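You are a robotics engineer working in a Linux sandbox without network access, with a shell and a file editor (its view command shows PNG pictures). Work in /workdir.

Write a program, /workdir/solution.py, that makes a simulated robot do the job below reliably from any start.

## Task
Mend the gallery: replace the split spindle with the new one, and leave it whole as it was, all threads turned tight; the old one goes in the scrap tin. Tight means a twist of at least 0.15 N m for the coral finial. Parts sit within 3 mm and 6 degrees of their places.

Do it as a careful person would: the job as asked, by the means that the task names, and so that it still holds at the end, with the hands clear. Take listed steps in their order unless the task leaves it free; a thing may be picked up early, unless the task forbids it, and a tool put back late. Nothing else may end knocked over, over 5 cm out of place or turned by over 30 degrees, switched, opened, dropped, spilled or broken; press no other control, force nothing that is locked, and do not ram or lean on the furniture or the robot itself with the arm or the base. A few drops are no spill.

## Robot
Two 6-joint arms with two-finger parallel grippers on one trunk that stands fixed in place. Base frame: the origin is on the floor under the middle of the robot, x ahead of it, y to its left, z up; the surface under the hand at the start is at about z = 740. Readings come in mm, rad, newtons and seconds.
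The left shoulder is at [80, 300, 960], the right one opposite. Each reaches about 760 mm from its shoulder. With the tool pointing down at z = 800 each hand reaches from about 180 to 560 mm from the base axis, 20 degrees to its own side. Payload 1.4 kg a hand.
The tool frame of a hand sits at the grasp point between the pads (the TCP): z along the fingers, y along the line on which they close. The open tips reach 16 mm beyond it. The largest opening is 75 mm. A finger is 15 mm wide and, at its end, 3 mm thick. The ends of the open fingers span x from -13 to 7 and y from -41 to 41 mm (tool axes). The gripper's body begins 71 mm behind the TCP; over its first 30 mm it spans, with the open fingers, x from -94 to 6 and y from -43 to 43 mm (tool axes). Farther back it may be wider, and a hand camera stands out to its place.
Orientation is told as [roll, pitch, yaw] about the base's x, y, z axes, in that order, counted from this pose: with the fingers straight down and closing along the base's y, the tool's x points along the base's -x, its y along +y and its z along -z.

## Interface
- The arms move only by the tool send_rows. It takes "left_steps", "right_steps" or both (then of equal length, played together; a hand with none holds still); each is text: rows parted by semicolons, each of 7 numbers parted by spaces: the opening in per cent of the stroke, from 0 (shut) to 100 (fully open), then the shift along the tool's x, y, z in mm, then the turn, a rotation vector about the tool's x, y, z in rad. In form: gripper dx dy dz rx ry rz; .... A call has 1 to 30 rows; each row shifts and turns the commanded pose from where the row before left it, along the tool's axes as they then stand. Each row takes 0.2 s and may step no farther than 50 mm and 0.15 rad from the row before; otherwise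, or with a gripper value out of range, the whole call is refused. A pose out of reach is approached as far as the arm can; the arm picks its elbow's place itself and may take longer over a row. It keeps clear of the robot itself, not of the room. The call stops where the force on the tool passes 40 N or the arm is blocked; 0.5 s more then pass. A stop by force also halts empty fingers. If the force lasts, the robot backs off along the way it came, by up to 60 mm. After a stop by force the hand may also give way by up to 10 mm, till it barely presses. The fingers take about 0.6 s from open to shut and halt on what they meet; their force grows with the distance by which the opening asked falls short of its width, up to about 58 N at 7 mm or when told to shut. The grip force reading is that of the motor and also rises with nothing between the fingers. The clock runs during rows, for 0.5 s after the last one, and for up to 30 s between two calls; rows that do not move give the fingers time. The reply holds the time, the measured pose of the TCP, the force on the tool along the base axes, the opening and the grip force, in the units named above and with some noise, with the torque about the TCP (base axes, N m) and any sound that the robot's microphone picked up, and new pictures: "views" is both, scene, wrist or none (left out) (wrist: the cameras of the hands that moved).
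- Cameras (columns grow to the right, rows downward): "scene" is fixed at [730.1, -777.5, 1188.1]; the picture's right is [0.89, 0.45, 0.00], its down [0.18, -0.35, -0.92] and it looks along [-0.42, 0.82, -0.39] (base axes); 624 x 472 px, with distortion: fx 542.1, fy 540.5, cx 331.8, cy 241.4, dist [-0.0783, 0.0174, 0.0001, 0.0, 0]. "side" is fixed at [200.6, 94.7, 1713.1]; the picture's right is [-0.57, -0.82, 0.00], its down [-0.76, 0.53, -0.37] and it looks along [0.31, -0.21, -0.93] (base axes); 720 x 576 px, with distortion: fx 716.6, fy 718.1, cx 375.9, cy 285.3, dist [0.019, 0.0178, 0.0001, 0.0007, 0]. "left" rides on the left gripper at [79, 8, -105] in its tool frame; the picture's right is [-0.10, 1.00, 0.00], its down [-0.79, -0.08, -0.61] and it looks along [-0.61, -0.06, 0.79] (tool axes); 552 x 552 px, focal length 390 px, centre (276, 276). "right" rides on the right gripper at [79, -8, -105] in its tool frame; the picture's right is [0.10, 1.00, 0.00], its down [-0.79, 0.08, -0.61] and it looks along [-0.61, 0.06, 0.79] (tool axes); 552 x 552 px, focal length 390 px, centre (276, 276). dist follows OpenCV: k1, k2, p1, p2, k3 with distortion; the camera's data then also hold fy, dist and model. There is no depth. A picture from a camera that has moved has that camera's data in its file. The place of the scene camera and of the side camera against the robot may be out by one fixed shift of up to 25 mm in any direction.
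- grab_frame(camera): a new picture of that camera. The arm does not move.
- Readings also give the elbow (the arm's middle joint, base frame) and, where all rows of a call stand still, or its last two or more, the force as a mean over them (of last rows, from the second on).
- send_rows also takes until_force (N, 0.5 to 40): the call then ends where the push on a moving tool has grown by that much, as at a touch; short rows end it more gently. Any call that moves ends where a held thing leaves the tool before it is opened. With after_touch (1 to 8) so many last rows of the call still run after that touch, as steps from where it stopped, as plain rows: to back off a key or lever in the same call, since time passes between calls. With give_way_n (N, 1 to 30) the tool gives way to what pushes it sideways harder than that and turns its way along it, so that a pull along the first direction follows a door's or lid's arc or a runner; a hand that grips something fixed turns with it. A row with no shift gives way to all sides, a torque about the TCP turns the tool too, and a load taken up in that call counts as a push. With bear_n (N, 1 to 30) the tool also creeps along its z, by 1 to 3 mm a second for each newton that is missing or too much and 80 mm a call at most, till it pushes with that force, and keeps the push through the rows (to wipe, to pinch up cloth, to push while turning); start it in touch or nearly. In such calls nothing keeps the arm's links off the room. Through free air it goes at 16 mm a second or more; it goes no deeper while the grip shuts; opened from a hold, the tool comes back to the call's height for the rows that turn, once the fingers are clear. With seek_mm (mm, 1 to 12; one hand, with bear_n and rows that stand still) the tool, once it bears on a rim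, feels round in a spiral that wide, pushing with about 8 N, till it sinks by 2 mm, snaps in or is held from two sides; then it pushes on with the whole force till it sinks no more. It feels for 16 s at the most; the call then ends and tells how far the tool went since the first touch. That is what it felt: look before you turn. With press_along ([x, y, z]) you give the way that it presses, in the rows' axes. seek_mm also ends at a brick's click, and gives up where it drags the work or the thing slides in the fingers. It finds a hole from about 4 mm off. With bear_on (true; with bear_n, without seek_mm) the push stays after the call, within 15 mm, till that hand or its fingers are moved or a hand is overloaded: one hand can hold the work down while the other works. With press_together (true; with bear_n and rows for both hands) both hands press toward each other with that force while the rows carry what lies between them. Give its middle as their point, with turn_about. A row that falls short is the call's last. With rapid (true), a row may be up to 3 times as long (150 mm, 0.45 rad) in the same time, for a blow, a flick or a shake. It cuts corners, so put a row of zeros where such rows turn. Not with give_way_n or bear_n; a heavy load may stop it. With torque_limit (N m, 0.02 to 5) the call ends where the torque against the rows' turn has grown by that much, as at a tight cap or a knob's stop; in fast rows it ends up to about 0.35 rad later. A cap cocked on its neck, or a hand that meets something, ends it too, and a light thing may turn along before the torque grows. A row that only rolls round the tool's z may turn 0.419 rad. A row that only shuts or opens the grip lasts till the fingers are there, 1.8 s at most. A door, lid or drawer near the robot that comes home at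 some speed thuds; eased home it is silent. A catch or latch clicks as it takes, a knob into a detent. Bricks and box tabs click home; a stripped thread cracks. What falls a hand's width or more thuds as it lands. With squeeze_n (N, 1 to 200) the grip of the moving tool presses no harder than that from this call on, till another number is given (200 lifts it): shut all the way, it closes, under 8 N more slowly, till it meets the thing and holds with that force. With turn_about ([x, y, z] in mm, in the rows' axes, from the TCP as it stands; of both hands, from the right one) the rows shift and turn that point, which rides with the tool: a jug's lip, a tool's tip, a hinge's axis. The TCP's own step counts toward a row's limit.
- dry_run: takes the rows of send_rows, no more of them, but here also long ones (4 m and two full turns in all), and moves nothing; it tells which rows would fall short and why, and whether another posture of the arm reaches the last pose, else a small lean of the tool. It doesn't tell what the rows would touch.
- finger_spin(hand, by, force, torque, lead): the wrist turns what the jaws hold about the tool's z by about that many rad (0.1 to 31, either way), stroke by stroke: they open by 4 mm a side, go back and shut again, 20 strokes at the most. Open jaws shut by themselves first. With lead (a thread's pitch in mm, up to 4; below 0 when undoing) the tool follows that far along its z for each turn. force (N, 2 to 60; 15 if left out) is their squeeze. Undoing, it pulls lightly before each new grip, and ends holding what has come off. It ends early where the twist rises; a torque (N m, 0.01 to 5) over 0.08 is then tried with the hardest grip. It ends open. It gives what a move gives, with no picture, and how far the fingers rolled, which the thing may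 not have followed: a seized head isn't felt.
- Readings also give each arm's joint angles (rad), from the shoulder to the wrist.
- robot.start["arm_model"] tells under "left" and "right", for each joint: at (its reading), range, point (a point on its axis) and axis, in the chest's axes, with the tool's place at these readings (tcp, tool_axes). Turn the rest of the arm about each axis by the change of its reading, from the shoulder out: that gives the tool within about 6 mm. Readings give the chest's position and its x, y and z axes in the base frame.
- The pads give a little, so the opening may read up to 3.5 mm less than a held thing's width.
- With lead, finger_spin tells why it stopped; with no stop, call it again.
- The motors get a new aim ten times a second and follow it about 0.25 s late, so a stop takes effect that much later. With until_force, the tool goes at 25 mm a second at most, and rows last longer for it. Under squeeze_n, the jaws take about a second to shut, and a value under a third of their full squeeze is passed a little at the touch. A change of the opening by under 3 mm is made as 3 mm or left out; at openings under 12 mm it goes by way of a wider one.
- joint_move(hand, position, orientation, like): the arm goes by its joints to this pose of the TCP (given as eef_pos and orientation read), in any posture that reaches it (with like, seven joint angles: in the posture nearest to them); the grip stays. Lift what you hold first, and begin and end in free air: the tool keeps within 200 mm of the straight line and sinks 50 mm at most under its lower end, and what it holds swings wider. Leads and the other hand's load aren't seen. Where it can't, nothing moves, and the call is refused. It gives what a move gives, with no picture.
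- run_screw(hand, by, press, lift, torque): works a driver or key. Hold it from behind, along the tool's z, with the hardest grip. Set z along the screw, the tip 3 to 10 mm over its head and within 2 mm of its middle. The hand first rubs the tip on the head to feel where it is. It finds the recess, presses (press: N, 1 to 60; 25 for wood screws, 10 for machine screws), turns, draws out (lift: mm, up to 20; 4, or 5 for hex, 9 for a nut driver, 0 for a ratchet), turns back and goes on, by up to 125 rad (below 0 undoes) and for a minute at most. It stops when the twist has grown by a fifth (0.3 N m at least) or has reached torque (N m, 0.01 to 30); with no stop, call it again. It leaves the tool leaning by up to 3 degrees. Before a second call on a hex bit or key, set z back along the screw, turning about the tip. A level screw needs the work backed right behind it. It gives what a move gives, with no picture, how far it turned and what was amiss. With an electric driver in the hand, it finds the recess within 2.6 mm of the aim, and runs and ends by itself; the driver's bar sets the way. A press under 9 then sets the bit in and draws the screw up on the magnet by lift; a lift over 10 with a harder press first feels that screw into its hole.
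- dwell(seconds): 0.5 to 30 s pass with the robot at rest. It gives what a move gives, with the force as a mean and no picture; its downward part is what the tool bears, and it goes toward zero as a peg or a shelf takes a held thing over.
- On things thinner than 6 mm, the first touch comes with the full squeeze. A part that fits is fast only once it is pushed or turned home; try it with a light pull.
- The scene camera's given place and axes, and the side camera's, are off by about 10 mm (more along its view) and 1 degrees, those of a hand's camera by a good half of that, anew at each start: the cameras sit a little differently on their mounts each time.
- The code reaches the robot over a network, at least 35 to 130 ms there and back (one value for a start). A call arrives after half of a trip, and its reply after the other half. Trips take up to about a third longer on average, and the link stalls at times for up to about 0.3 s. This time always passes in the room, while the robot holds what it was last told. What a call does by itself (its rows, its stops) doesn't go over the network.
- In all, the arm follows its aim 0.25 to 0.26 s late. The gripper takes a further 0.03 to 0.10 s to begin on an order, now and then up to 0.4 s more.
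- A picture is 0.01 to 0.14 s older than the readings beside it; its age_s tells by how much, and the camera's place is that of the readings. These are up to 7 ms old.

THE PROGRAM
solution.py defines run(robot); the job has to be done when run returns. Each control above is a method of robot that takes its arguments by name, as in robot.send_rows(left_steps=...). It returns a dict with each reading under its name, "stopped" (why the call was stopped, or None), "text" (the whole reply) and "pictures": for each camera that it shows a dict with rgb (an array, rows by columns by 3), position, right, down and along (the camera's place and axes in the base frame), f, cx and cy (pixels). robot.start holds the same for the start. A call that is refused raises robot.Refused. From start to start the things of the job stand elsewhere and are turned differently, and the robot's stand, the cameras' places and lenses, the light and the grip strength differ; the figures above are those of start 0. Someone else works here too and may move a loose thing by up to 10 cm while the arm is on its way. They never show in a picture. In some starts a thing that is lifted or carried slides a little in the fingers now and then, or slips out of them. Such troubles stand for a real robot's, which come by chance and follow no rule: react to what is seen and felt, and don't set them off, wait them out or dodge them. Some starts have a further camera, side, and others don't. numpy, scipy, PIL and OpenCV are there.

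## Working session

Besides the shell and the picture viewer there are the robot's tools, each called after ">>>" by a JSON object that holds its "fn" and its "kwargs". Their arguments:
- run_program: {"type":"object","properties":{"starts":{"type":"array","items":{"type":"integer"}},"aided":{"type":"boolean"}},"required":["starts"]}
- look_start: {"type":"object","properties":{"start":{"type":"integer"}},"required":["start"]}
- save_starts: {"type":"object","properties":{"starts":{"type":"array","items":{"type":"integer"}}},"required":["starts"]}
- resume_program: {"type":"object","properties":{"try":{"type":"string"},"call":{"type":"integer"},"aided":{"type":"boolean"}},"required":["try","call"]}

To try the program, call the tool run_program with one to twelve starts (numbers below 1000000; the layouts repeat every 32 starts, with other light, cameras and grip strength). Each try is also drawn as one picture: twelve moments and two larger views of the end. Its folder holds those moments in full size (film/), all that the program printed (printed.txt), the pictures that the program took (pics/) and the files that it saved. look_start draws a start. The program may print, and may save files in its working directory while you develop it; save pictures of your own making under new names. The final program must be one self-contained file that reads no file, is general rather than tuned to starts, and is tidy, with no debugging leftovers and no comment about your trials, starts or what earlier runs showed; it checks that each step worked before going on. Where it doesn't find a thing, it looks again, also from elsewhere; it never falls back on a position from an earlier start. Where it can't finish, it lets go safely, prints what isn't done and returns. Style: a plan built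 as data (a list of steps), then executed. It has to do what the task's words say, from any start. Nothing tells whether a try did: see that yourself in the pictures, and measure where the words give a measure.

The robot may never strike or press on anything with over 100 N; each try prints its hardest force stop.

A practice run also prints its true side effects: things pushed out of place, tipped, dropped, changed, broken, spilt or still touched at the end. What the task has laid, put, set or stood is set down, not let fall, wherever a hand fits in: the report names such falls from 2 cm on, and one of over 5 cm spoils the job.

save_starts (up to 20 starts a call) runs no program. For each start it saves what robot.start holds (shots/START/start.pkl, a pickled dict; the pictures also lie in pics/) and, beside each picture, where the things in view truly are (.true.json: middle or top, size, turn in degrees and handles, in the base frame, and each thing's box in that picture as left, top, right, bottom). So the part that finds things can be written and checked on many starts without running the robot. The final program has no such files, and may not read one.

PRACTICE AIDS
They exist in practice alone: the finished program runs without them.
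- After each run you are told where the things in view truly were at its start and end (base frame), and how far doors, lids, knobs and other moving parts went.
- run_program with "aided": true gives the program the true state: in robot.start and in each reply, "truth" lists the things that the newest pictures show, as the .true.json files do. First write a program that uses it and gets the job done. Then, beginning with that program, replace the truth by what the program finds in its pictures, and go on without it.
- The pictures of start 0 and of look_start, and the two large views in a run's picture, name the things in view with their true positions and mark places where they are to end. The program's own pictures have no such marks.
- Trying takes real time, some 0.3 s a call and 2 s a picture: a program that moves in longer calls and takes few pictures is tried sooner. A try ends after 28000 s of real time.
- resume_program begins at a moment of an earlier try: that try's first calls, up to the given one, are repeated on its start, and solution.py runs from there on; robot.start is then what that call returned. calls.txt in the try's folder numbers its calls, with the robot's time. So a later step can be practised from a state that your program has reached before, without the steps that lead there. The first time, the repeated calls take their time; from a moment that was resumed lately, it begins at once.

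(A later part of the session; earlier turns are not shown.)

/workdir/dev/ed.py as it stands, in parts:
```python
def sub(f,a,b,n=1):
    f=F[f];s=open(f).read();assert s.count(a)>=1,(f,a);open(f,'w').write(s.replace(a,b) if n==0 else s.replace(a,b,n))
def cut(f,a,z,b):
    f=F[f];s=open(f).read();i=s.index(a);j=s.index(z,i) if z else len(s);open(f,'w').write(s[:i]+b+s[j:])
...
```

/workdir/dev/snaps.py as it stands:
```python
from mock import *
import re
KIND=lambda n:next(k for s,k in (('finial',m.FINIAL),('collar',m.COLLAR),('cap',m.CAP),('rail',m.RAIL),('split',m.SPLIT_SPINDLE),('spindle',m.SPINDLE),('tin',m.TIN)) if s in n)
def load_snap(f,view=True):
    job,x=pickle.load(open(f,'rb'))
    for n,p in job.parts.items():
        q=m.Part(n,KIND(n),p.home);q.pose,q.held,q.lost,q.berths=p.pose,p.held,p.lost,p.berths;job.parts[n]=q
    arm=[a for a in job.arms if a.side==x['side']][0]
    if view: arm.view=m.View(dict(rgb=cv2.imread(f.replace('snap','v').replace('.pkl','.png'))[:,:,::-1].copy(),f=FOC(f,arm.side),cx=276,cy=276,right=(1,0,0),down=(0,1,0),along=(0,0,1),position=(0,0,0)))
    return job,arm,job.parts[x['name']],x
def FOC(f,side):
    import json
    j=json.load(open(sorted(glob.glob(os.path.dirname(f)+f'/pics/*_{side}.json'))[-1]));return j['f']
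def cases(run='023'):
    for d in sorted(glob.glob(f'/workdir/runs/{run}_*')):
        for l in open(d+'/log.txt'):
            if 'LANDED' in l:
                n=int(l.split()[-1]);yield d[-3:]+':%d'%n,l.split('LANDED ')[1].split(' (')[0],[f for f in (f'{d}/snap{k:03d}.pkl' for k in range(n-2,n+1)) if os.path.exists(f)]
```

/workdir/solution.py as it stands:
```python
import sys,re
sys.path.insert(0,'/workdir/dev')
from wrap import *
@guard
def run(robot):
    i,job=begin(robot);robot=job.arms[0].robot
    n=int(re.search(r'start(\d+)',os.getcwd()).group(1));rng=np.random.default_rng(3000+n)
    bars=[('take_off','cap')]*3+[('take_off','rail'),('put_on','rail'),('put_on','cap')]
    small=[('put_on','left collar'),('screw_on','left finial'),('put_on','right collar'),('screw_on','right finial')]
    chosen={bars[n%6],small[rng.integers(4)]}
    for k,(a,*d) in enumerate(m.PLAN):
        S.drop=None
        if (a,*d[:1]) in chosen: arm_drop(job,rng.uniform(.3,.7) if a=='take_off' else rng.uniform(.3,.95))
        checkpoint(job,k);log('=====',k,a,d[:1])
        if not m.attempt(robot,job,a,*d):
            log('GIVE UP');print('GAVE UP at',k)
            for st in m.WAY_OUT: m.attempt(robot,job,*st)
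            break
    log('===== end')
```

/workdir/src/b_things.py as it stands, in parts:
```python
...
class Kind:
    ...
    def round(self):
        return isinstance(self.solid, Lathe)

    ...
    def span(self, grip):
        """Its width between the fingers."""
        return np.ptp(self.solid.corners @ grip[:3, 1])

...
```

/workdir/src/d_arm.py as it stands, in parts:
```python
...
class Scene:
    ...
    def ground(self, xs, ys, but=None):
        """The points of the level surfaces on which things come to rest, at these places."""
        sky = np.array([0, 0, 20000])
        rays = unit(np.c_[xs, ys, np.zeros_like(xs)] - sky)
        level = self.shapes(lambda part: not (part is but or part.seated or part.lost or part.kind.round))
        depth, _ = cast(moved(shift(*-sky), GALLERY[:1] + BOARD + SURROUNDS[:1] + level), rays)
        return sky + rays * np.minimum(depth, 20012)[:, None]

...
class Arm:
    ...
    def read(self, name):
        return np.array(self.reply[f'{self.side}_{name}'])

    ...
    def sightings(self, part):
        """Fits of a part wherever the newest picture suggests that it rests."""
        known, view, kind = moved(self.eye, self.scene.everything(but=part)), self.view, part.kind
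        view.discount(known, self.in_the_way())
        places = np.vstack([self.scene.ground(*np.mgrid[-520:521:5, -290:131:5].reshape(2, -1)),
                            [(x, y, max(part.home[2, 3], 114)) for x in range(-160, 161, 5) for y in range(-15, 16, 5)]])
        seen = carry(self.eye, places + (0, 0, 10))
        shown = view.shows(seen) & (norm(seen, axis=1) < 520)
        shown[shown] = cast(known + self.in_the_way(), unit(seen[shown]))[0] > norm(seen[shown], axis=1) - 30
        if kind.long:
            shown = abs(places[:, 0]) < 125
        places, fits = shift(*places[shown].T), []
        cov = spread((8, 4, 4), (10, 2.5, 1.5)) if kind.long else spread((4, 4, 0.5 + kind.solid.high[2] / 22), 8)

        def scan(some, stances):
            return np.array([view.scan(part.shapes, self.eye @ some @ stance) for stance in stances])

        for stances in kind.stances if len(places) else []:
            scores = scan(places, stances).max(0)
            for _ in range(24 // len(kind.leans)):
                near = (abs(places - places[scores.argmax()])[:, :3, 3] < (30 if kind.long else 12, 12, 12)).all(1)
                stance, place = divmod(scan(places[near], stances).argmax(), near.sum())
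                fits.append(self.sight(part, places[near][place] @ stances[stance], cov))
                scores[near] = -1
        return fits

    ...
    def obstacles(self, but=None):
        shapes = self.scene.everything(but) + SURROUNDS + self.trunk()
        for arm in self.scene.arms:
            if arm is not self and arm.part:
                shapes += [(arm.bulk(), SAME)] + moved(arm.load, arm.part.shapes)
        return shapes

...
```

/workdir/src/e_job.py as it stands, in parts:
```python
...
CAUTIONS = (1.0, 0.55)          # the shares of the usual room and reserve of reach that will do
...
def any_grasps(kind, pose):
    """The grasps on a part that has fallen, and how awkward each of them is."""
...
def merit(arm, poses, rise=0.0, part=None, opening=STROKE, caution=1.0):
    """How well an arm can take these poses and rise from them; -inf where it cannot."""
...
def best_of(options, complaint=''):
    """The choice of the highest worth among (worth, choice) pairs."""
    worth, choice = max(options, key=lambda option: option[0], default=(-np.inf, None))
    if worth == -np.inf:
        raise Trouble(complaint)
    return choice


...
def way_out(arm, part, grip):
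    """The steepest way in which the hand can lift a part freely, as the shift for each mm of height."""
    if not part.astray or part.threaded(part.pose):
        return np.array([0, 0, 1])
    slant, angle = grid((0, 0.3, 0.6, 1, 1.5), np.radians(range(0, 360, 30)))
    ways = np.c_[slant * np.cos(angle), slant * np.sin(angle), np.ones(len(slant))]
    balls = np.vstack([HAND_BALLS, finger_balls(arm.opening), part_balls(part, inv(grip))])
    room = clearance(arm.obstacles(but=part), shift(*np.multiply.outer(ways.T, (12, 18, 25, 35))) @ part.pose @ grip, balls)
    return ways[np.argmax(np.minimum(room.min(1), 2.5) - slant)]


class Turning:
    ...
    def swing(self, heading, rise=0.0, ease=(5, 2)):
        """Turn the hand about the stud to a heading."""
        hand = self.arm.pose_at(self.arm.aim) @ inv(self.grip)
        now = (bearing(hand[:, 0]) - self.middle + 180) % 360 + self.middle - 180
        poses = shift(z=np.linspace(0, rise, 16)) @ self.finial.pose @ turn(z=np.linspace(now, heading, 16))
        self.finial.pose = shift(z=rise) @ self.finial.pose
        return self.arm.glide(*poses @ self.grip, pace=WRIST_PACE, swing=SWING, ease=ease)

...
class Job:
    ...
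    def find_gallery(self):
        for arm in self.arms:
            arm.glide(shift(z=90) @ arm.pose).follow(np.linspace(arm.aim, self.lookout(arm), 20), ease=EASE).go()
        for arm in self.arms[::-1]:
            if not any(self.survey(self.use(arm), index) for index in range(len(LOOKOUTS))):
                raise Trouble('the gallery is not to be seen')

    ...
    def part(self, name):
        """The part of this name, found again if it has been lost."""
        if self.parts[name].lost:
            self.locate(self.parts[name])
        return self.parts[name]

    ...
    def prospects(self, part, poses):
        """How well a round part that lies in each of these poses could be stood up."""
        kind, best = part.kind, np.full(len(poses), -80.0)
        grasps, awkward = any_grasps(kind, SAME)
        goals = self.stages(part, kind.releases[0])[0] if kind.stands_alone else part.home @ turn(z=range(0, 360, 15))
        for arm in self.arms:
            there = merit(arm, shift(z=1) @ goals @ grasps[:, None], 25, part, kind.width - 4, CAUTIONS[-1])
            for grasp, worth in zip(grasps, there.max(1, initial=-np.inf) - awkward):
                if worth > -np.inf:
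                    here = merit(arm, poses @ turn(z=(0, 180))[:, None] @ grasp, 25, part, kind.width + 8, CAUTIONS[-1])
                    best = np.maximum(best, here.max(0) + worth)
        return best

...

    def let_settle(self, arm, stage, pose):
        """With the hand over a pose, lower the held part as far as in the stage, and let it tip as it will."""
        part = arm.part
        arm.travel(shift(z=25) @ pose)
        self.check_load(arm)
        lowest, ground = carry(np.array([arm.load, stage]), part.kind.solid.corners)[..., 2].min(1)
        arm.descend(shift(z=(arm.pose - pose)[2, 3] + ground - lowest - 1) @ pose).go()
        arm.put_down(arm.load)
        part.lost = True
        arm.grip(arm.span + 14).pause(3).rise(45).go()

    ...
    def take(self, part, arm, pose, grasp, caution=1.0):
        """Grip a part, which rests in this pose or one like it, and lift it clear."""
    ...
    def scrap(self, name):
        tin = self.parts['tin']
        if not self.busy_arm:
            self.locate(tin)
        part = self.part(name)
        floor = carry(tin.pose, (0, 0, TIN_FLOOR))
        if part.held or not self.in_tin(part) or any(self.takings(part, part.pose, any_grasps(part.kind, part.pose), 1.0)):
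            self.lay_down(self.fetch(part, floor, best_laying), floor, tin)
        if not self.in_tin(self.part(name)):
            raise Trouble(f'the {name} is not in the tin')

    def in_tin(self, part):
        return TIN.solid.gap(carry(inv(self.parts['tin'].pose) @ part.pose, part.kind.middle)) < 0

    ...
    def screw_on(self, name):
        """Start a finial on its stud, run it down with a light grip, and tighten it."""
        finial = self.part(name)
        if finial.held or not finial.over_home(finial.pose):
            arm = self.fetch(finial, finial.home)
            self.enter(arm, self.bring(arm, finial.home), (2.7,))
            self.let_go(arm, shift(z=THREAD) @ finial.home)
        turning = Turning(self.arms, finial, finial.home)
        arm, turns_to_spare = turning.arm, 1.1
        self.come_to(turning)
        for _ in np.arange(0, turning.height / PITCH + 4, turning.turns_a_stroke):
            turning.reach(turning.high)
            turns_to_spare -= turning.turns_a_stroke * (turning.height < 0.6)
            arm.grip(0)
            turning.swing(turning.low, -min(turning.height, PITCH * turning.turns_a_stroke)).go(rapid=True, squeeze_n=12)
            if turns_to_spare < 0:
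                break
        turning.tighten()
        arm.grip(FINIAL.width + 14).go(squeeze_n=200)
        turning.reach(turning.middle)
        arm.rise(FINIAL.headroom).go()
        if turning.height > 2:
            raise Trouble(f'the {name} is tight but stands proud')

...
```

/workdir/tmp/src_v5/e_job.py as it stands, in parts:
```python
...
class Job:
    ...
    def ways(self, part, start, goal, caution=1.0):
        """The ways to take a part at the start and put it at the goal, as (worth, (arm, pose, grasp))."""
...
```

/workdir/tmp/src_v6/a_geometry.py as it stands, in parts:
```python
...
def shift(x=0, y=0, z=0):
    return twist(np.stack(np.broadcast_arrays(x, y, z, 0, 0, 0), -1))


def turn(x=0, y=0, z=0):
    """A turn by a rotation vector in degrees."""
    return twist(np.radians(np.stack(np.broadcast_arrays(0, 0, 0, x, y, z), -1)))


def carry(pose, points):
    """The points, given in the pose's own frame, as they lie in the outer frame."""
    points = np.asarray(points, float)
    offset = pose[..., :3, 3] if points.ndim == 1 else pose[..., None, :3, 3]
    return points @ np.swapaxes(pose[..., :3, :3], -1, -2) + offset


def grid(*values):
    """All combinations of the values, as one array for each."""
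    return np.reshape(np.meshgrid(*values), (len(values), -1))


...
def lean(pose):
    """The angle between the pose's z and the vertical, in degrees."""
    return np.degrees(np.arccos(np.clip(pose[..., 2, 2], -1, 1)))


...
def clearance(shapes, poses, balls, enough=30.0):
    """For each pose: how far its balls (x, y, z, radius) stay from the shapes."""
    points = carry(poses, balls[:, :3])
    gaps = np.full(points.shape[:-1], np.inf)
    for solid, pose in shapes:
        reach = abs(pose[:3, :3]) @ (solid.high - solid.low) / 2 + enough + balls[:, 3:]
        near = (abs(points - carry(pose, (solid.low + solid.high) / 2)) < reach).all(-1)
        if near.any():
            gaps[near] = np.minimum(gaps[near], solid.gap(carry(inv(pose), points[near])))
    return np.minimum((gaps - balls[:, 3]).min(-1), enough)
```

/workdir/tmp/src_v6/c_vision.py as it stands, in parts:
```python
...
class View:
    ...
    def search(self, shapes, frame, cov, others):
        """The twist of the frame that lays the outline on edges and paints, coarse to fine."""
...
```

```bash
cd /workdir; cat src/c_vision.py; cat dev/full.py; cat dev/wrap.py
```

```text
# ---------------------------------------------------------------- seeing

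# For each paint, the middle and the width of log(red / green) and log(blue / green).
PAINTS = {
    'teal': ((-0.65, 0.05), (0.28, 0.17)), 'wood': ((0.16, -0.31), (0.1, 0.15)),
    'oak': ((0.38, -0.55), (0.13, 0.22)), 'coral': ((0.56, -0.3), (0.17, 0.17)),
    'brass': ((0.25, -0.8), (0.15, 0.35)), 'cream': ((0.03, -0.17), (0.09, 0.1)),
    'brown': ((0.39, -0.5), (0.12, 0.25)), 'steel': ((0, 0), (0.1, 0.12)),
    'dark': ((0.2, -0.3), (0.5, 0.5)), 'hand': ((0.02, -0.03), (0.2, 0.2)),
}
DARKER_THAN = {'dark': 110, 'hand': 130}
GAZE = unit(np.array([0, -0.33, 1]))    # the middle of what the hand leaves free of a picture
SEEN = 0.42    # a thing counts as seen where this share of its outline lies on edges


def sample(image, xy):
    grid = xy.reshape(-1, xy.shape[-2], 2).astype(np.float32)
    values = cv2.remap(image, grid, None, cv2.INTER_LINEAR, borderMode=cv2.BORDER_REPLICATE)
    return values.reshape(xy.shape[:-1] + image.shape[2:])


class Fit:
    """A pose in the camera's frame, and how well the picture's edges bear it out."""

    def __init__(self, pose, offset=None, weight=0, matched=()):
        self.pose, self.offset, self.weight = pose, offset, weight
        self.count = len(matched)
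        self.share = np.sum(matched) / (self.count + 2)
        self.sure = self.share > 0.55 and self.count >= 30
        self.evidence = self.count * (self.share - 0.5)


class View:
    """A picture of a hand camera. Its poses and points are in the camera's frame."""

    def __init__(self, picture):
        self.rgb, self.focal = picture['rgb'], picture['f']
        axes = Rotation.from_matrix(np.c_[picture['right'], picture['down'], picture['along']])
        self.place = twist(np.r_[picture['position'], axes.as_rotvec()])
        self.centre = np.array([picture['cx'], picture['cy']]) - 0.5
        smooth = cv2.GaussianBlur(self.rgb.astype(np.float32), (0, 0), 0.6)
        self.image = smooth @ np.float32([[0.3, 0.59, 0.11], [0.6, -0.6, 0], [-0.3, -0.3, 0.6]]).T
        logs = np.log(cv2.GaussianBlur(smooth, (0, 0), 0.8) + 6)
        self.hue = logs[..., [0, 2]] - logs[..., 1:2]
        gx, gy = cv2.Sobel(self.image, -1, 1, 0) / 8, cv2.Sobel(self.image, -1, 0, 1) / 8
        xx, yy, xy = (gx * gx).sum(2), (gy * gy).sum(2), (gx * gy).sum(2)
        self.maps = {('edge', 0): np.dstack([xx - yy, 2 * xy]) / (xx + yy + 30)[..., None]}
        self.unexplained = np.ones(self.rgb.shape[:2], np.float32)

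    def discount(self, shapes, others):
        """From now on, disregard the edges that these shapes account for."""
        for xy in self.pixels(self.outline(shapes, SAME, others, 1)[0]).round().astype(int):
            cv2.circle(self.unexplained, xy.tolist(), 2, 0, -1)
        self.maps = {('edge', 0): self.map('edge') * self.unexplained[..., None]}

    def map(self, name, blur=0):
        """How much each pixel looks like a paint; for 'edge', the doubled direction of edges."""
        if (name, blur) not in self.maps:
            if blur:
                found = cv2.GaussianBlur(self.map(name), (0, 0), blur)
            else:
                middle, width = np.float32(PAINTS[name])
                found = 1 / (1 + ((((self.hue - middle) / width) ** 2).sum(2) / 2) ** 2)
                if name in DARKER_THAN:
                    found *= np.clip((DARKER_THAN[name] - self.image[..., 0]) / 50, 0, 1)
            self.maps[name, blur] = found
        return self.maps[name, blur]

    def pixels(self, points):
        return points[..., :2] / np.maximum(points[..., 2:], 1e-3) * self.focal + self.centre

    def rays(self, xy):
        return unit(np.c_[(xy - self.centre) / self.focal, np.ones(len(xy))])

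    def shows(self, points):
        return (points[..., 2] > 20) & (abs(self.pixels(points) - self.centre) < self.centre - 5).all(-1)

    def outline(self, shapes, pose, others, pitch=3):
        """Points on the outline of the shapes that neither they nor the others hide."""
        rows, owner = [], []
        for index, (solid, own) in enumerate(shapes):
            eye = inv(pose @ own)[:3, 3]
            away = max(norm(eye - (solid.low + solid.high) / 2), 100)
            found = solid.outline(eye, pitch * away / self.focal)
            rows.append(np.c_[carry(own, found[:, :3]), found[:, 3:6] @ own[:3, :3].T,
                              found[:, 6:9] @ own[:3, :3].T, found[:, 9]])
            owner += [index] * len(found)
        rows = np.vstack(rows)
        shown = self.shows(carry(pose, rows[:, :3]))
        rows, owner = rows[shown], np.array(owner, int)[shown]
        points, away = rows[:, :3], norm(carry(pose, rows[:, :3]), axis=1)
        xy = self.pixels(carry(pose, points))
        along = unit(self.pixels(carry(pose, points + 0.1 * rows[:, 3:6])) - xy)
        outward = self.pixels(carry(pose, points + 0.1 * rows[:, 6:9])) - xy
        normal = np.c_[along[:, 1], -along[:, 0]]
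        normal[(outward * normal).sum(1) < 0] *= -1
        everything = moved(pose, shapes) + others
        inner_depth, inner = cast(everything, self.rays(xy - 1.5 * normal))
        outer_depth, outer = cast(everything, self.rays(xy + 3 * normal))
        paints = np.array([solid.paint for solid, _ in everything] + ['none'])
        seen = (inner == owner) & (inner_depth > away * 0.96 - 4) & (outer_depth > away * 0.94)
        seen &= (outer != owner) | (rows[:, 9] > 0) | (outer_depth > away + 8)
        seen &= (paints[owner] != 'hand') | (paints[outer] != 'hand')
        if others:
            seen &= self.unexplained[tuple(xy.round().astype(int).T[::-1])] > 0
        return points[seen], normal[seen], paints[owner[seen]], paints[outer[seen]]

    def flow(self, frame, points):
        """How the pixels of points, given in the frame, move with a twist of that frame."""
        seen = carry(frame, points)
        slope = np.zeros((len(seen), 2, 3))
        slope[:, 0, 0] = slope[:, 1, 1] = self.focal / seen[:, 2]
        slope[:, :, 2] = -self.focal * seen[:, :2] / seen[:, 2:] ** 2
        slope = slope @ frame[:3, :3]
        return np.concatenate([slope, np.cross(points[:, None, :], slope)], 2)

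    def support(self, xy, normal, paint, behind, blur):
        """For each row of outline pixels: how well it lies on edges, with the right paint inside."""
        xy = np.float32(xy)
        doubled = np.float32(np.c_[normal[:, 0] ** 2 - normal[:, 1] ** 2, 2 * normal.prod(1)])
        score = (sample(self.map('edge', blur), xy) * doubled).sum(2) * blur ** 0.5
        for name in set(paint):
            own, painted = paint == name, self.map(name, blur / 2)
            across = np.float32(normal[own] * (1.5 + blur / 2))
            score[:, own] += sample(painted, xy[:, own] - across)
            score[:, own] -= sample(painted, xy[:, own] + across) * (behind[own] != name)
        return score

    def scan(self, shapes, poses):
        """How well the picture bears out the shapes in each of many poses that are turned alike."""
        points, *sides = self.outline(shapes, poses[np.argmax(unit(poses[:, :3, 3]) @ GAZE)], [], 4)
        if not len(points):
            return np.zeros(len(poses))
        seen = carry(poses, points)
        return (self.support(self.pixels(seen), *sides, 3) * self.shows(seen)).mean(1)

    def search(self, shapes, frame, cov, others):
        """The twist of the frame that lays the outline on edges and paints, coarse to fine."""
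        random = np.random.default_rng(0)
        outline = self.outline(shapes, frame, others)
        if len(outline[0]) < 8:
            return np.zeros(6)
        some = random.permutation(len(outline[0]))[:300]
        points, *sides = (column[some] for column in outline)
        root = np.linalg.cholesky(cov)
        flow = (self.flow(frame, points) @ root).reshape(-1, 2, 6)
        power, modes = np.linalg.eigh(np.einsum('nij,nik->jk', flow, flow) / len(flow))
        reach = np.sqrt(np.maximum(power, 1e-9))
        best, step, tries = np.zeros((1, 6)), np.full(6, 1.2), 1500
        for blur in (8, 4, 4, 2, 2, 1, 1):
            if blur > max(1, reach.max() / 2):
                continue
            offspring = best[random.integers(len(best), size=tries)]
            best = np.vstack([best, offspring + random.normal(size=(tries, 6)) * step @ modes.T])
            xy = (best @ flow.reshape(-1, 6).T).reshape(len(best), -1, 2) + self.pixels(carry(frame, points))
            best = best[np.argsort(0.004 * (best ** 2).sum(1) - self.support(xy, *sides, blur).mean(1))[:25]]
            step, tries = np.minimum(0.7, blur / 2 / reach), 600
        return root @ best[0]

    def nearest_edges(self, xy, normal, reach):
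        """Where the picture has an edge along each normal, and how clear it is (0 to 1)."""
        steps = np.arange(-reach - 1, reach + 1.01, 0.5)
        lines = xy[:, None] + normal[:, None] * steps[:, None]
        along = np.c_[normal[:, 1], -normal[:, 0]][:, None]
        section = sum(sample(self.image, lines + side * along) for side in (-1, 0, 1)) / 3
        slope = norm(section[:, 2:] - section[:, :-2], axis=2)
        slope = cv2.GaussianBlur(slope, (5, 1), 1.0, borderType=cv2.BORDER_REPLICATE)
        a, b, c, steps = slope[:, :-2], slope[:, 1:-1], slope[:, 2:], steps[2:-2]
        peaks = np.where((b > a) & (b >= c), b * np.exp(-1.5 * (steps / reach) ** 2), 0)
        best = np.arange(len(xy)), peaks.argmax(1)
        a, b, c, found = a[best], b[best], c[best], peaks[best] > 0
        offset = steps[best[1]] + found * 0.25 * (a - c) / np.minimum(a - 2 * b + c, -1e-6)
        return xy + normal * offset[:, None], found * b * b / (b * b + 25)

    def refine(self, shapes, frame, cov, others, pitch, offset):
        """Draw the outline onto the edges next to it."""
        prior = inv(cov)
        for reach, slack in ((4, 2.0), (3, 1.2), (2.5, 0.8)):
            pose = frame @ twist(offset)
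            if reach >= 3:
                points, normal, _, _ = self.outline(shapes, pose, others, pitch)
            if len(points) < 8:
                return Fit(frame)
            edges, clear = self.nearest_edges(self.pixels(carry(pose, points)), normal, reach)
            for _ in range(4):
                placed = carry(twist(offset), points)
                miss = ((edges - self.pixels(carry(frame, placed))) * normal).sum(1)
                slope = np.einsum('ni,nij->nj', normal, self.flow(frame, placed))
                trust = clear / (1 + (miss / slack) ** 2) ** 2
                weight = slope.T * trust @ slope
                offset = offset + np.linalg.solve(weight + prior, slope.T @ (trust * miss) - prior @ offset)
        close = abs(miss) < np.maximum(1, 0.45 * self.focal / carry(frame, placed)[:, 2])
        return Fit(frame @ twist(offset), offset, weight, close & (clear > 0.3))

    def fit(self, shapes, frame, cov, others, pitch=3, breadth=1.0):
        """Fit shapes that ride on a frame whose pose is known to within the covariance."""
        near = self.refine(shapes, frame, cov, others, pitch, np.zeros(6))
        if near.share > 0.82:
            return near
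        offset = self.search(shapes, frame, cov * breadth ** 2, others)
        return max(near, self.refine(shapes, frame, cov, others, pitch, offset), key=lambda fit: fit.share)


import sys
sys.path.insert(0,'/workdir/dev')
from wrap import *
@guard
def run(robot):
    i,job=begin(robot)
    steps(job,i)
"""dev harness: logs, overlays, checkpoints"""
import sys,os,pickle,time,glob,types,traceback
import numpy as np,cv2
np.set_printoptions(precision=2,suppress=True,linewidth=220)
def load():
    m=types.ModuleType('mend');sys.modules['mend']=m
    for f in sorted(glob.glob('/workdir/src/*.py')): exec(compile(open(f).read(),f,'exec'),m.__dict__)
    return m
m=load()
LOG=None;S=types.SimpleNamespace(calls=0,pic=0,t=0,truth=None,real=time.time())
def log(*a):
    if LOG: print(f'[{S.calls} {S.t:.0f}s {time.time()-S.real:.0f}r]',*a,file=LOG,flush=True)
m.log=log
def six(M): return m.untwist(M)*[1,1,1,57.3,57.3,57.3]
LAST={}
def changes(tr):
    if not hasattr(S,'G'):
        import json,re
        n=int(re.search(r'start(\d+)',os.getcwd()).group(1))%32
        c=[t for f in glob.glob(f'/workdir/shots/{n}/pics/*.true.json') for t in json.load(open(f))['things'] if t['name']=='oak capping strip'][0]
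        S.G=m.inv(m.shift(*c['centre'][:2],752)@m.turn(z=c['yaw']));S.yaw=c['yaw']
    for t in tr:
        if 'centre' not in t or 'tilt' not in t or not any(k in t['name'] for k in('spindle','rail','strip','collar','finial','dresser','tin','board')): continue
        v=np.r_[m.carry(S.G,t['centre']),t['tilt'],t.get('yaw',0)*('finial' in t['name'])/3];L=LAST.setdefault(t['name'],[])
        if 'finial' in t['name'] or 'collar' in t['name'] or t['name']=='spindle': L=LAST.setdefault((t['name'],round(v[0]/45),round(v[1]/45)),[])
        if not any(abs(v-w).max()<1.1 for w in L[-1:]):
            L.append(v)
            if S.t>30: log('  TRUE',t['name'],v[:3].round(0),'tilt',t['tilt'],'yaw',t.get('yaw',0)-S.yaw)
class Robot:
    def __init__(s,r): s.r=r;s.start=r.start;s.Refused=r.Refused
    def __getattr__(s,n):
        if n.startswith('__'): raise AttributeError(n)
        def f(**k):
            r=getattr(s.r,n)(**k);S.calls+=1;S.t=r.get('time',S.t)
            if 'truth' in r and r.get('pictures'): S.truth=r['truth'];changes(r['truth'])
            ex=[l for l in r['text'].split('\n') if not l.startswith(('head pan','left_','right_','time','chest','taken','left joints','right joints'))and l.strip()]
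            if r['stopped'] or ex: log('   !!',n,r['stopped'],ex)
            return r
        return f
def patch():
    V=m.View;init,fit=V.__init__,V.fit
    def i(s,p):
        init(s,p);S.pic+=1;s.id=S.pic;s.k=0;cv2.imwrite(f'v{s.id:03d}.png',s.rgb[:,:,::-1])
    def f(s,shapes,frame,cov,others,pitch=3,breadth=1.):
        r=fit(s,shapes,frame,cov,others,pitch,breadth)
        P=s.outline(shapes,r.pose,others,pitch)[0]
        with open('fits.pkl','ab') as o: pickle.dump((s.id,s.k,s.pixels(m.carry(r.pose,P)).astype(np.float32)),o)
        s.k+=1
        log(f'  fit v{s.id}',shapes[0][0].paint,len(shapes),f'share {r.share:.2f} n {r.count}','off',None if r.offset is None else r.offset*[1,1,1,57.3,57.3,57.3])
        return r
    V.__init__,V.fit=i,f
    send=m.Arm.go
    def sd(s,**k):
        j=s.rows;r=send(s,**k);who='<'.join(x.name for x in traceback.extract_stack()[-2:-4:-1])
        A=s.pose_at(s.aim)
        log(s.side[0],who,len(j),'pad',m.carry(s.pose,m.PAD),'err',(s.pose-A)[:3,3],'F',s.read('contact_force'),s.read('ft_torque'),'op',s.read('opening'),s.read('gripper_force'),k or '')
        return r
    m.Arm.go=sd
def checkpoint(job,i):
    keep=[(a.robot,getattr(a,'view',None),a.reply) for a in job.arms]
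    for a in job.arms: a.robot=None;a.view=None;a.reply={k:v for k,v in a.reply.items() if k!='pictures'}
    pickle.dump((i,job),open(f'ck{S.calls}.pkl','wb'))
    for a,k in zip(job.arms,keep): a.robot,a.view,a.reply=k
def begin(robot,resume=None):
    global LOG
    LOG=open('log.txt','w');patch();robot=Robot(robot)
    if resume:
        i,job=pickle.load(open(resume,'rb'));S.calls=int(resume.split('ck')[-1][:-4])
        for a in job.arms: a.robot=robot;a.rows=[]
    else: i,job=0,m.Job(robot)
    return i,job
def steps(job,i=0,stop=None):
    for k in range(i,len(m.PLAN) if stop is None else stop):
        a,*d=m.PLAN[k];checkpoint(job,k);log('=====',k,a,d,f'real {time.time()-S.real:.0f}');
        if not m.attempt(job.arms[0].robot,job,a,*d):
            log('GIVE UP');print('GAVE UP at',k)
            for st in m.WAY_OUT: m.attempt(job.arms[0].robot,job,*st)
            break
    checkpoint(job,stop)
    log('===== end',f'real {time.time()-S.real:.0f} cpu {time.process_time():.0f}')
def truth(*names):
    for t in S.truth or []:
        if any(n in t['name'] for n in names): log('  TRUE',t['name'],t.get('centre'),t.get('yaw'),t.get('tilt'),t.get('foot_top_z'))
def guard(main):
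    def run(robot):
        try: main(robot)
        except Exception as e: log(traceback.format_exc());print('EXC',repr(e))
    return run
def snapshot(job,file,**extra):
    keep=[(a.robot,getattr(a,'view',None),a.reply) for a in job.arms]
    for a in job.arms: a.view_id=getattr(getattr(a,'view',None),'id',None);a.robot=None;a.view=None;a.reply={k:v for k,v in a.reply.items() if k!='pictures'}
    pickle.dump((job,extra),open(file,'wb'))
    for a,k in zip(job.arms,keep): a.robot,a.view,a.reply=k
def arm_drop(job,frac):
    """open the fingers at this share of the next loaded travel"""
    S.drop=frac
    if getattr(S,'droppatch',0): return
    S.droppatch=1;go=m.Arm.go
    def g(s,**k):
        if S.drop is not None and s.part and any(x.name=='travel' for x in traceback.extract_stack()):
            n=int(S.drop*len(s.rows));S.drop=None;op=s.opening;N=len(s.rows)
            s.rows=s.rows[:n]+[(j,s.span+7) for j,o in s.rows[n:n+2]]
            log('  DROP',s.part.name,'row',n,'of',N,'at',(s.pose_at(s.rows[-1][0])@s.hold)[:3,3])
            go(s,**k);s.start_afresh(s.chain.inverse(s.told,s.joints)[0]);s.pause(2).grip(op);go(s)
            raise m.Trouble('induced drop')
        return go(s,**k)
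    m.Arm.go=g
TNAME={'finial':'coral finial','collar':'brass collar','cap':'oak capping strip','rail':'gallery rail','split spindle':'split spindle','new spindle':'spindle'}
def true_of(job,part):
    """the truth entry that no other part accounts for"""
    tn=[v for k,v in TNAME.items() if k in part.name][0]
    others=[m.carry(p.pose,p.kind.middle) for p in job.parts.values() if p is not part and p.kind is part.kind]
    c=[t for t in S.truth or [] if t['name']==tn and all(m.norm(m.carry(S.G,t['centre'])-o)>9 for o in others)]
    return c and dict(centre=m.carry(S.G,c[0]['centre']),tilt=c[0].get('tilt'),yaw=c[0].get('yaw',0)-S.yaw,z=np.array(c[0]['foot_top_z'])-752,raw=c[0])
```

```bash
cd /workdir; pkill -f t25.py; cat /tmp/g0.txt; cat > /tmp/e1.py <<'EOF'
from ed import *
cut('e','''        for arm in self.arms:
            there = merit(arm, shift(z=1) @ goals @ grasps[:, None]''','''    def let_settle(''','''        for arm, (grasp, awkward) in product(self.arms, zip(*any_grasps(kind, SAME))):
            here = merit(arm, poses @ turn(z=(0, 180))[:, None] @ grasp, 25, part, kind.width + 8, CAUTIONS[-1])
            if (here > -np.inf).any():
                there = merit(arm, shift(z=1) @ goals @ grasp, 25, part, kind.width - 4, CAUTIONS[-1])
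                best = np.maximum(best, here.max(0) + there.max(initial=-np.inf) - awkward)
        return best

    def turn_up(self, part):
        """Put a part that rests awkwardly in an open place, as nearly upright as can be; tell whether there is a way."""
        kind = part.kind
        takings = {caution: list(self.takings(part, part.pose, any_grasps(kind, part.pose), caution))
                   for caution in CAUTIONS}
        for angles in kind.releases if any(takings.values()) else []:
            stages, rests = self.stages(part, angles)
            liking = self.prospects(part, rests) / 2 if kind.round and angles[0] else 0
            liking -= 0.3 * abs(lean(stages) - angles[0]) + abs(stages - part.pose)[:, :3, 3] @ (0.03, 0, 0.1)
            for caution_there, caution in product(CAUTIONS, CAUTIONS):
                options = []
                for arm, *ways in takings[caution]:
                    for worth, pose, grasp in zip(*ways):
                        there = merit(arm, shift(z=1) @ stages @ grasp, 25, part, kind.span(grasp) - 4, caution_there)
                        options += [(each, (arm, stage, pose, grasp))
                                    for each, stage in zip(worth + liking + there, stages) if each > -np.inf]
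                if options:
                    arm, stage, pose, grasp = best_of(options)
                    log('  turn up', arm.side, lean(stage).round(), stage[:3, 3], caution, caution_there)
                    self.let_settle(self.take(part, arm, pose, grasp, caution), stage, stage @ grasp)
                    return True
        return False

''')
sub('e','''        grasps, awkward = any_grasps(kind, SAME)
        goals =''','''        goals =''')
EOF
cd dev; cat ed.py; PYTHONPATH=. python3 /tmp/e1.py; sed -n '/def prospects/,/def let_settle/p' ../src/e_job.py; export OMP_NUM_THREADS=1; (timeout 500 python3 -m cProfile -s tottime t25.py 26 2 | head -24) & (timeout 500 python3 -m cProfile -s tottime t25.py 3 2 | head -24 > /tmp/p2.txt); wait; cat /tmp/p2.txt
```

```text
ok  2:307 cap [   0 -116    8] L24 h0 l st9 z[0.5 0.4] DRAG[  0 -20] take r180/-0/0 c1.0 @[0 0 7] 28s
ok  4:311 cap [ -5 -30  44] L0 h0 l st8 z[0.5 0.6] DRAG[  0 -44] take r180/0/-8 c1.0 @[ 0  0 11] UP0.0 r180/-0/0 [   0. -150.]; take r-0/-0/0 c1.0 @[0 0 7] 107s
def sub(f,a,b,n=1):
    f=F[f];s=open(f).read();assert s.count(a)>=1,(f,a);open(f,'w').write(s.replace(a,b) if n==0 else s.replace(a,b,n))
def cut(f,a,z,b):
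    f=F[f];s=open(f).read();i=s.index(a);j=s.index(z,i) if z else len(s);open(f,'w').write(s[:i]+b+s[j:])
import glob
F={f.split('/')[-1][0]:f for f in glob.glob('/workdir/src/*.py')}
    def prospects(self, part, poses):
        """How well a round part that lies in each of these poses could be stood up."""
        kind, best = part.kind, np.full(len(poses), -80.0)
        goals = self.stages(part, kind.releases[0])[0] if kind.stands_alone else part.home @ turn(z=range(0, 360, 15))
        for arm, (grasp, awkward) in product(self.arms, zip(*any_grasps(kind, SAME))):
            here = merit(arm, poses @ turn(z=(0, 180))[:, None] @ grasp, 25, part, kind.width + 8, CAUTIONS[-1])
            if (here > -np.inf).any():
                there = merit(arm, shift(z=1) @ goals @ grasp, 25, part, kind.width - 4, CAUTIONS[-1])
                best = np.maximum(best, here.max(0) + there.max(initial=-np.inf) - awkward)
        return best

    def turn_up(self, part):
        """Put a part that rests awkwardly in an open place, as nearly upright as can be; tell whether there is a way."""
        kind = part.kind
        takings = {caution: list(self.takings(part, part.pose, any_grasps(kind, part.pose), caution))
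                   for caution in CAUTIONS}
        for angles in kind.releases if any(takings.values()) else []:
            stages, rests = self.stages(part, angles)
            liking = self.prospects(part, rests) / 2 if kind.round and angles[0] else 0
            liking -= 0.3 * abs(lean(stages) - angles[0]) + abs(stages - part.pose)[:, :3, 3] @ (0.03, 0, 0.1)
            for caution_there, caution in product(CAUTIONS, CAUTIONS):
                options = []
                for arm, *ways in takings[caution]:
                    for worth, pose, grasp in zip(*ways):
                        there = merit(arm, shift(z=1) @ stages @ grasp, 25, part, kind.span(grasp) - 4, caution_there)
                        options += [(each, (arm, stage, pose, grasp))
                                    for each, stage in zip(worth + liking + there, stages) if each > -np.inf]
                if options:
                    arm, stage, pose, grasp = best_of(options)
                    log('  turn up', arm.side, lean(stage).round(), stage[:3, 3], caution, caution_there)
                    self.let_settle(self.take(part, arm, pose, grasp, caution), stage, stage @ grasp)
                    return True
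        return False

    def let_settle(self, arm, stage, pose):
ok  26:294 left collar [-89 -63  44] L180 h0 take r150/60/-0 c1.0 @[ 5  0 -3] UP71.0 r-15/-49/0 [139. -69.]; take l45/40/0 c1.0 @[-1  0 13] 10s
         871319 function calls (856574 primitive calls) in 10.684 seconds

   Ordered by: internal time

   ncalls  tottime  percall  cumtime  percall filename:lineno(function)
    16556    4.204    0.000    4.204    0.000 {method 'reduce' of 'numpy.ufunc' objects}
       95    3.701    0.039    9.376    0.099 a_geometry.py:212(clearance)
     8674    0.357    0.000    0.396    0.000 a_geometry.py:52(carry)
    12925    0.348    0.000    0.348    0.000 {built-in method builtins.abs}
      866    0.337    0.000    0.867    0.001 a_geometry.py:124(gap)
     2983    0.127    0.000    0.216    0.000 _linalg.py:557(inv)
       10    0.092    0.009    0.368    0.037 d_arm.py:126(inverse)
     1878    0.069    0.000    0.134    0.000 _linalg.py:2623(norm)
    64/61    0.063    0.001    0.068    0.001 {built-in method _imp.create_dynamic}
      277    0.055    0.000    0.065    0.000 d_arm.py:115(links)
     1789    0.055    0.000    0.240    0.000 a_geometry.py:188(gap)
      277    0.050    0.000    0.095    0.000 a_geometry.py:38(untwist)
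       46    0.048    0.001    0.048    0.001 {built-in method builtins.compile}
        1    0.045    0.045    9.396    9.396 e_job.py:460(turn_up)
      364    0.045    0.000    0.045    0.000 {built-in method marshal.loads}
     6699    0.044    0.000    0.044    0.000 {built-in method numpy._core._multiarray_umath.interp}
     1428    0.032    0.000    0.033    0.000 copy.py:192(_deepcopy_list)
      276    0.031    0.000    0.036    0.000 _linalg.py:382(solve)
ok  3:311 cap [ -5 -60  44] L0 h0 r st10 z[0.  0.6] DRAG[  0 -20] take r180/0/-8 c1.0 @[ 0  0 11] UP0.0 r180/-0/0 [   0. -150.]; take r-0/-0/0 c1.0 @[0 0 7] 109s
         4116283 function calls (4099746 primitive calls) in 110.269 seconds

   Ordered by: internal time

   ncalls  tottime  percall  cumtime  percall filename:lineno(function)
   140336   35.856    0.000   35.856    0.000 {method 'reduce' of 'numpy.ufunc' objects}
      723   29.842    0.041   81.021    0.112 a_geometry.py:212(clearance)
      301    7.866    0.026   26.400    0.088 d_arm.py:126(inverse)
     5805    5.255    0.001    6.095    0.001 d_arm.py:115(links)
     5273    5.218    0.001    7.045    0.001 a_geometry.py:124(gap)
   121730    4.848    0.000    4.848    0.000 {built-in method builtins.abs}
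    60766    3.669    0.000    3.927    0.000 a_geometry.py:52(carry)
     5805    3.481    0.001    5.508    0.001 a_geometry.py:38(untwist)
    23161    2.813    0.000    3.321    0.000 _linalg.py:557(inv)
     5665    2.273    0.000    2.420    0.000 _linalg.py:382(solve)
     5805    0.865    0.000    0.908    0.000 _linalg.py:2380(det)
     9256    0.830    0.000    0.851    0.000 shape_base.py:380(stack)
     5739    0.642    0.000    1.208    0.000 numeric.py:1556(cross)
    26313    0.630    0.000    1.265    0.000 _linalg.py:2623(norm)
     5805    0.472    0.000    0.748    0.000 numeric.py:2373(isclose)
    10786    0.417    0.000    1.879    0.000 a_geometry.py:188(gap)
    44170    0.284    0.000    0.284    0.000 {built-in method numpy._core._multiarray_umath.interp}
    68536    0.207    0.000    0.207    0.000 {method 'astype' of 'numpy.ndarray' objects}
```

```bash
cd /workdir/dev; cat > /tmp/e1.py <<'EOF'
from ed import *
cut('a','''    gaps = np.full(points.shape[:-1], np.inf)
    for solid, pose in shapes:
        reach''','''        if near.any():
            gaps[near]''','''    gaps, coordinates = np.full(points.shape[:-1], np.inf), np.moveaxis(points, -1, 0).astype(np.float32, 'C')
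    for solid, pose in shapes:
        middle = carry(pose, (solid.low + solid.high) / 2)[:, None]
        reach = (abs(pose[:3, :3]) @ (solid.high - solid.low) / 2)[:, None] + enough + balls[:, 3]
        near = np.all([(low < values) & (values < high) for values, low, high
                       in zip(coordinates, *np.float32([middle - reach, middle + reach]))], 0)
''')
EOF
PYTHONPATH=. python3 /tmp/e1.py; export OMP_NUM_THREADS=1; (timeout 500 python3 -m cProfile -s tottime t25.py 24 2 | head -16) & (timeout 500 python3 -m cProfile -s tottime t25.py 3 2 | head -16 > /tmp/p2.txt); wait; cat /tmp/p2.txt
```

```text
ok  24:296 cap [ -1 -19  54] L90 h0 r st10 z[-0.2  0.7] DRAG[50  0] take r180/40/0 c1.0 @[135   3   4] up[-0.  -0.6] UP60.0 r180/40/30 [   0. -186.]; take r180/-0/0 c1.0 @[0 0 7] 40s
         2409878 function calls (2393641 primitive calls) in 41.435 seconds

   Ordered by: internal time

   ncalls  tottime  percall  cumtime  percall filename:lineno(function)
      361   12.321    0.034   27.519    0.076 a_geometry.py:212(clearance)
    65588    5.071    0.000    5.071    0.000 {method 'reduce' of 'numpy.ufunc' objects}
     2029    4.118    0.002    6.747    0.003 a_geometry.py:124(gap)
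    28678    3.881    0.000    3.981    0.000 a_geometry.py:52(carry)
       97    3.475    0.036   11.830    0.122 d_arm.py:126(inverse)
     2600    2.401    0.001    2.772    0.001 d_arm.py:115(links)
     2600    1.563    0.001    2.376    0.001 a_geometry.py:38(untwist)
    10593    1.377    0.000    1.565    0.000 _linalg.py:557(inv)
     2586    1.043    0.000    1.098    0.000 _linalg.py:382(solve)
    24530    0.805    0.000    1.728    0.000 _linalg.py:2623(norm)
ok  3:311 cap [ -5 -60  44] L0 h0 r st10 z[0.  0.6] DRAG[  0 -20] take r180/0/-8 c1.0 @[ 0  0 11] UP0.0 r180/-0/0 [   0. -150.]; take r-0/-0/0 c1.0 @[0 0 7] 43s
         4217698 function calls (4201161 primitive calls) in 44.688 seconds

   Ordered by: internal time

   ncalls  tottime  percall  cumtime  percall filename:lineno(function)
      723    9.997    0.014   20.716    0.029 a_geometry.py:212(clearance)
      301    6.369    0.021   21.675    0.072 d_arm.py:126(inverse)
     5805    4.311    0.001    5.028    0.001 d_arm.py:115(links)
   140327    3.673    0.000    3.673    0.000 {method 'reduce' of 'numpy.ufunc' objects}
     5805    2.925    0.001    4.601    0.001 a_geometry.py:38(untwist)
    60757    2.829    0.000    2.978    0.000 a_geometry.py:52(carry)
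     5264    2.674    0.001    4.251    0.001 a_geometry.py:124(gap)
    23152    2.183    0.000    2.520    0.000 _linalg.py:557(inv)
     5665    1.907    0.000    2.016    0.000 _linalg.py:382(solve)
     5805    0.746    0.000    0.777    0.000 _linalg.py:2380(det)
```

```bash
cd /workdir; cat > build.py <<'EOF'
"""concatenate src/*.py into solution.py without the log lines"""
import glob,re,ast
t='\n\n\n'.join(open(f).read().strip('\n') for f in sorted(glob.glob('/workdir/src/*.py')))+'\n'
t=''.join(l for l in t.splitlines(True) if not re.match(r'\s*log\(',l))
ast.parse(t);assert not re.search(r'(?<![\w.])log\(\'',t)
open('/workdir/solution.py','w').write(t)
L=t.split('\n');print(len(L),'lines; over 120:',[i+1 for i,l in enumerate(L) if len(l)>120])
EOF
python3 build.py; cd dev; export OMP_NUM_THREADS=1; (timeout 560 python3 t15.py "[0,23,2,19,8,13]" 0 > /tmp/p1.txt 2>&1) & (timeout 560 python3 t15.py "[3,6,7,1,4]" 0 > /tmp/p2.txt 2>&1); wait; cat /tmp/p1.txt /tmp/p2.txt | cut -c1-200 | tail -40
```

```text
1930 lines; over 120: [925, 1214, 1540, 1761, 1817]
0 (508, -160, -90) sim 908 pics 196 cpu 19
23 (508, -210, -90) sim 895 pics 195 cpu 22
2 (458, -160, -90) sim 832 pics 183 cpu 30
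19 (458, -210, -90) sim 819 pics 179 cpu 34
8 (458, -110, -90) sim 843 pics 183 cpu 32
13 (458, -60, -90) sim 835 pics 182 cpu 24
3 (408, -10, -90) sim 875 pics 198 cpu 20
6 (408, -60, -90) sim 819 pics 176 cpu 23
7 (408, -110, -90) sim 942 pics 203 cpu 29
1 (402, 175, -45) sim 891 pics 198 cpu 35
4 (437, 140, -45) sim 1021 pics 217 cpu 33
```

```bash
cd /workdir/dev; cat > /tmp/e1.py <<'EOF'
from ed import *
sub('d','''        places = np.vstack([self.scene.ground(*np.mgrid[-520:521:5, -290:131:5].reshape(2, -1)),
                            [(x, y, max(part.home[2, 3], 114)) for x in range(-160, 161, 5) for y in range(-15, 16, 5)]])
''','''        places = np.vstack([self.scene.ground(*grid(range(-520, 521, 5), range(-290, 131, 5))),
                            grid(range(-160, 161, 5), range(-15, 16, 5), max(part.home[2, 3], 114)).T])
''')
sub('e','''    room = clearance(arm.obstacles(but=part), shift(*np.multiply.outer(ways.T, (12, 18, 25, 35))) @ part.pose @ grip, balls)
    return ways[np.argmax(np.minimum(room.min(1), 2.5) - slant)]''','''    poses = shift(*np.multiply.outer(ways.T, (12, 18, 25, 35))) @ part.pose @ grip
    return ways[np.argmax(clearance(arm.obstacles(but=part), poses, balls, 2.5).min(1) - slant)]''')
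sub('e','"""Put a part that rests awkwardly in an open place, as nearly upright as can be; tell whether there is a way."""','"""Put a part that rests awkwardly in the open, as nearly upright as can be; tell whether there is a way."""')
sub('e','''        if part.held or not self.in_tin(part) or any(self.takings(part, part.pose, any_grasps(part.kind, part.pose), 1.0)):
''','''        within_reach = self.takings(part, part.pose, any_grasps(part.kind, part.pose), 1.0)
        if part.held or not self.in_tin(part) or any(within_reach):
''')
sub('e','''            turning.swing(turning.low, -min(turning.height, PITCH * turning.turns_a_stroke)).go(rapid=True, squeeze_n=12)
''','''            turning.swing(turning.low, -min(turning.height, PITCH * turning.turns_a_stroke))
            arm.go(rapid=True, squeeze_n=12)
''')
EOF
PYTHONPATH=. python3 /tmp/e1.py; cd ..; python3 build.py; python3 -m pyflakes solution.py; cp -r src tmp/src_v7
```

```text
1932 lines; over 120: []
python3.13: No module named pyflakes
```

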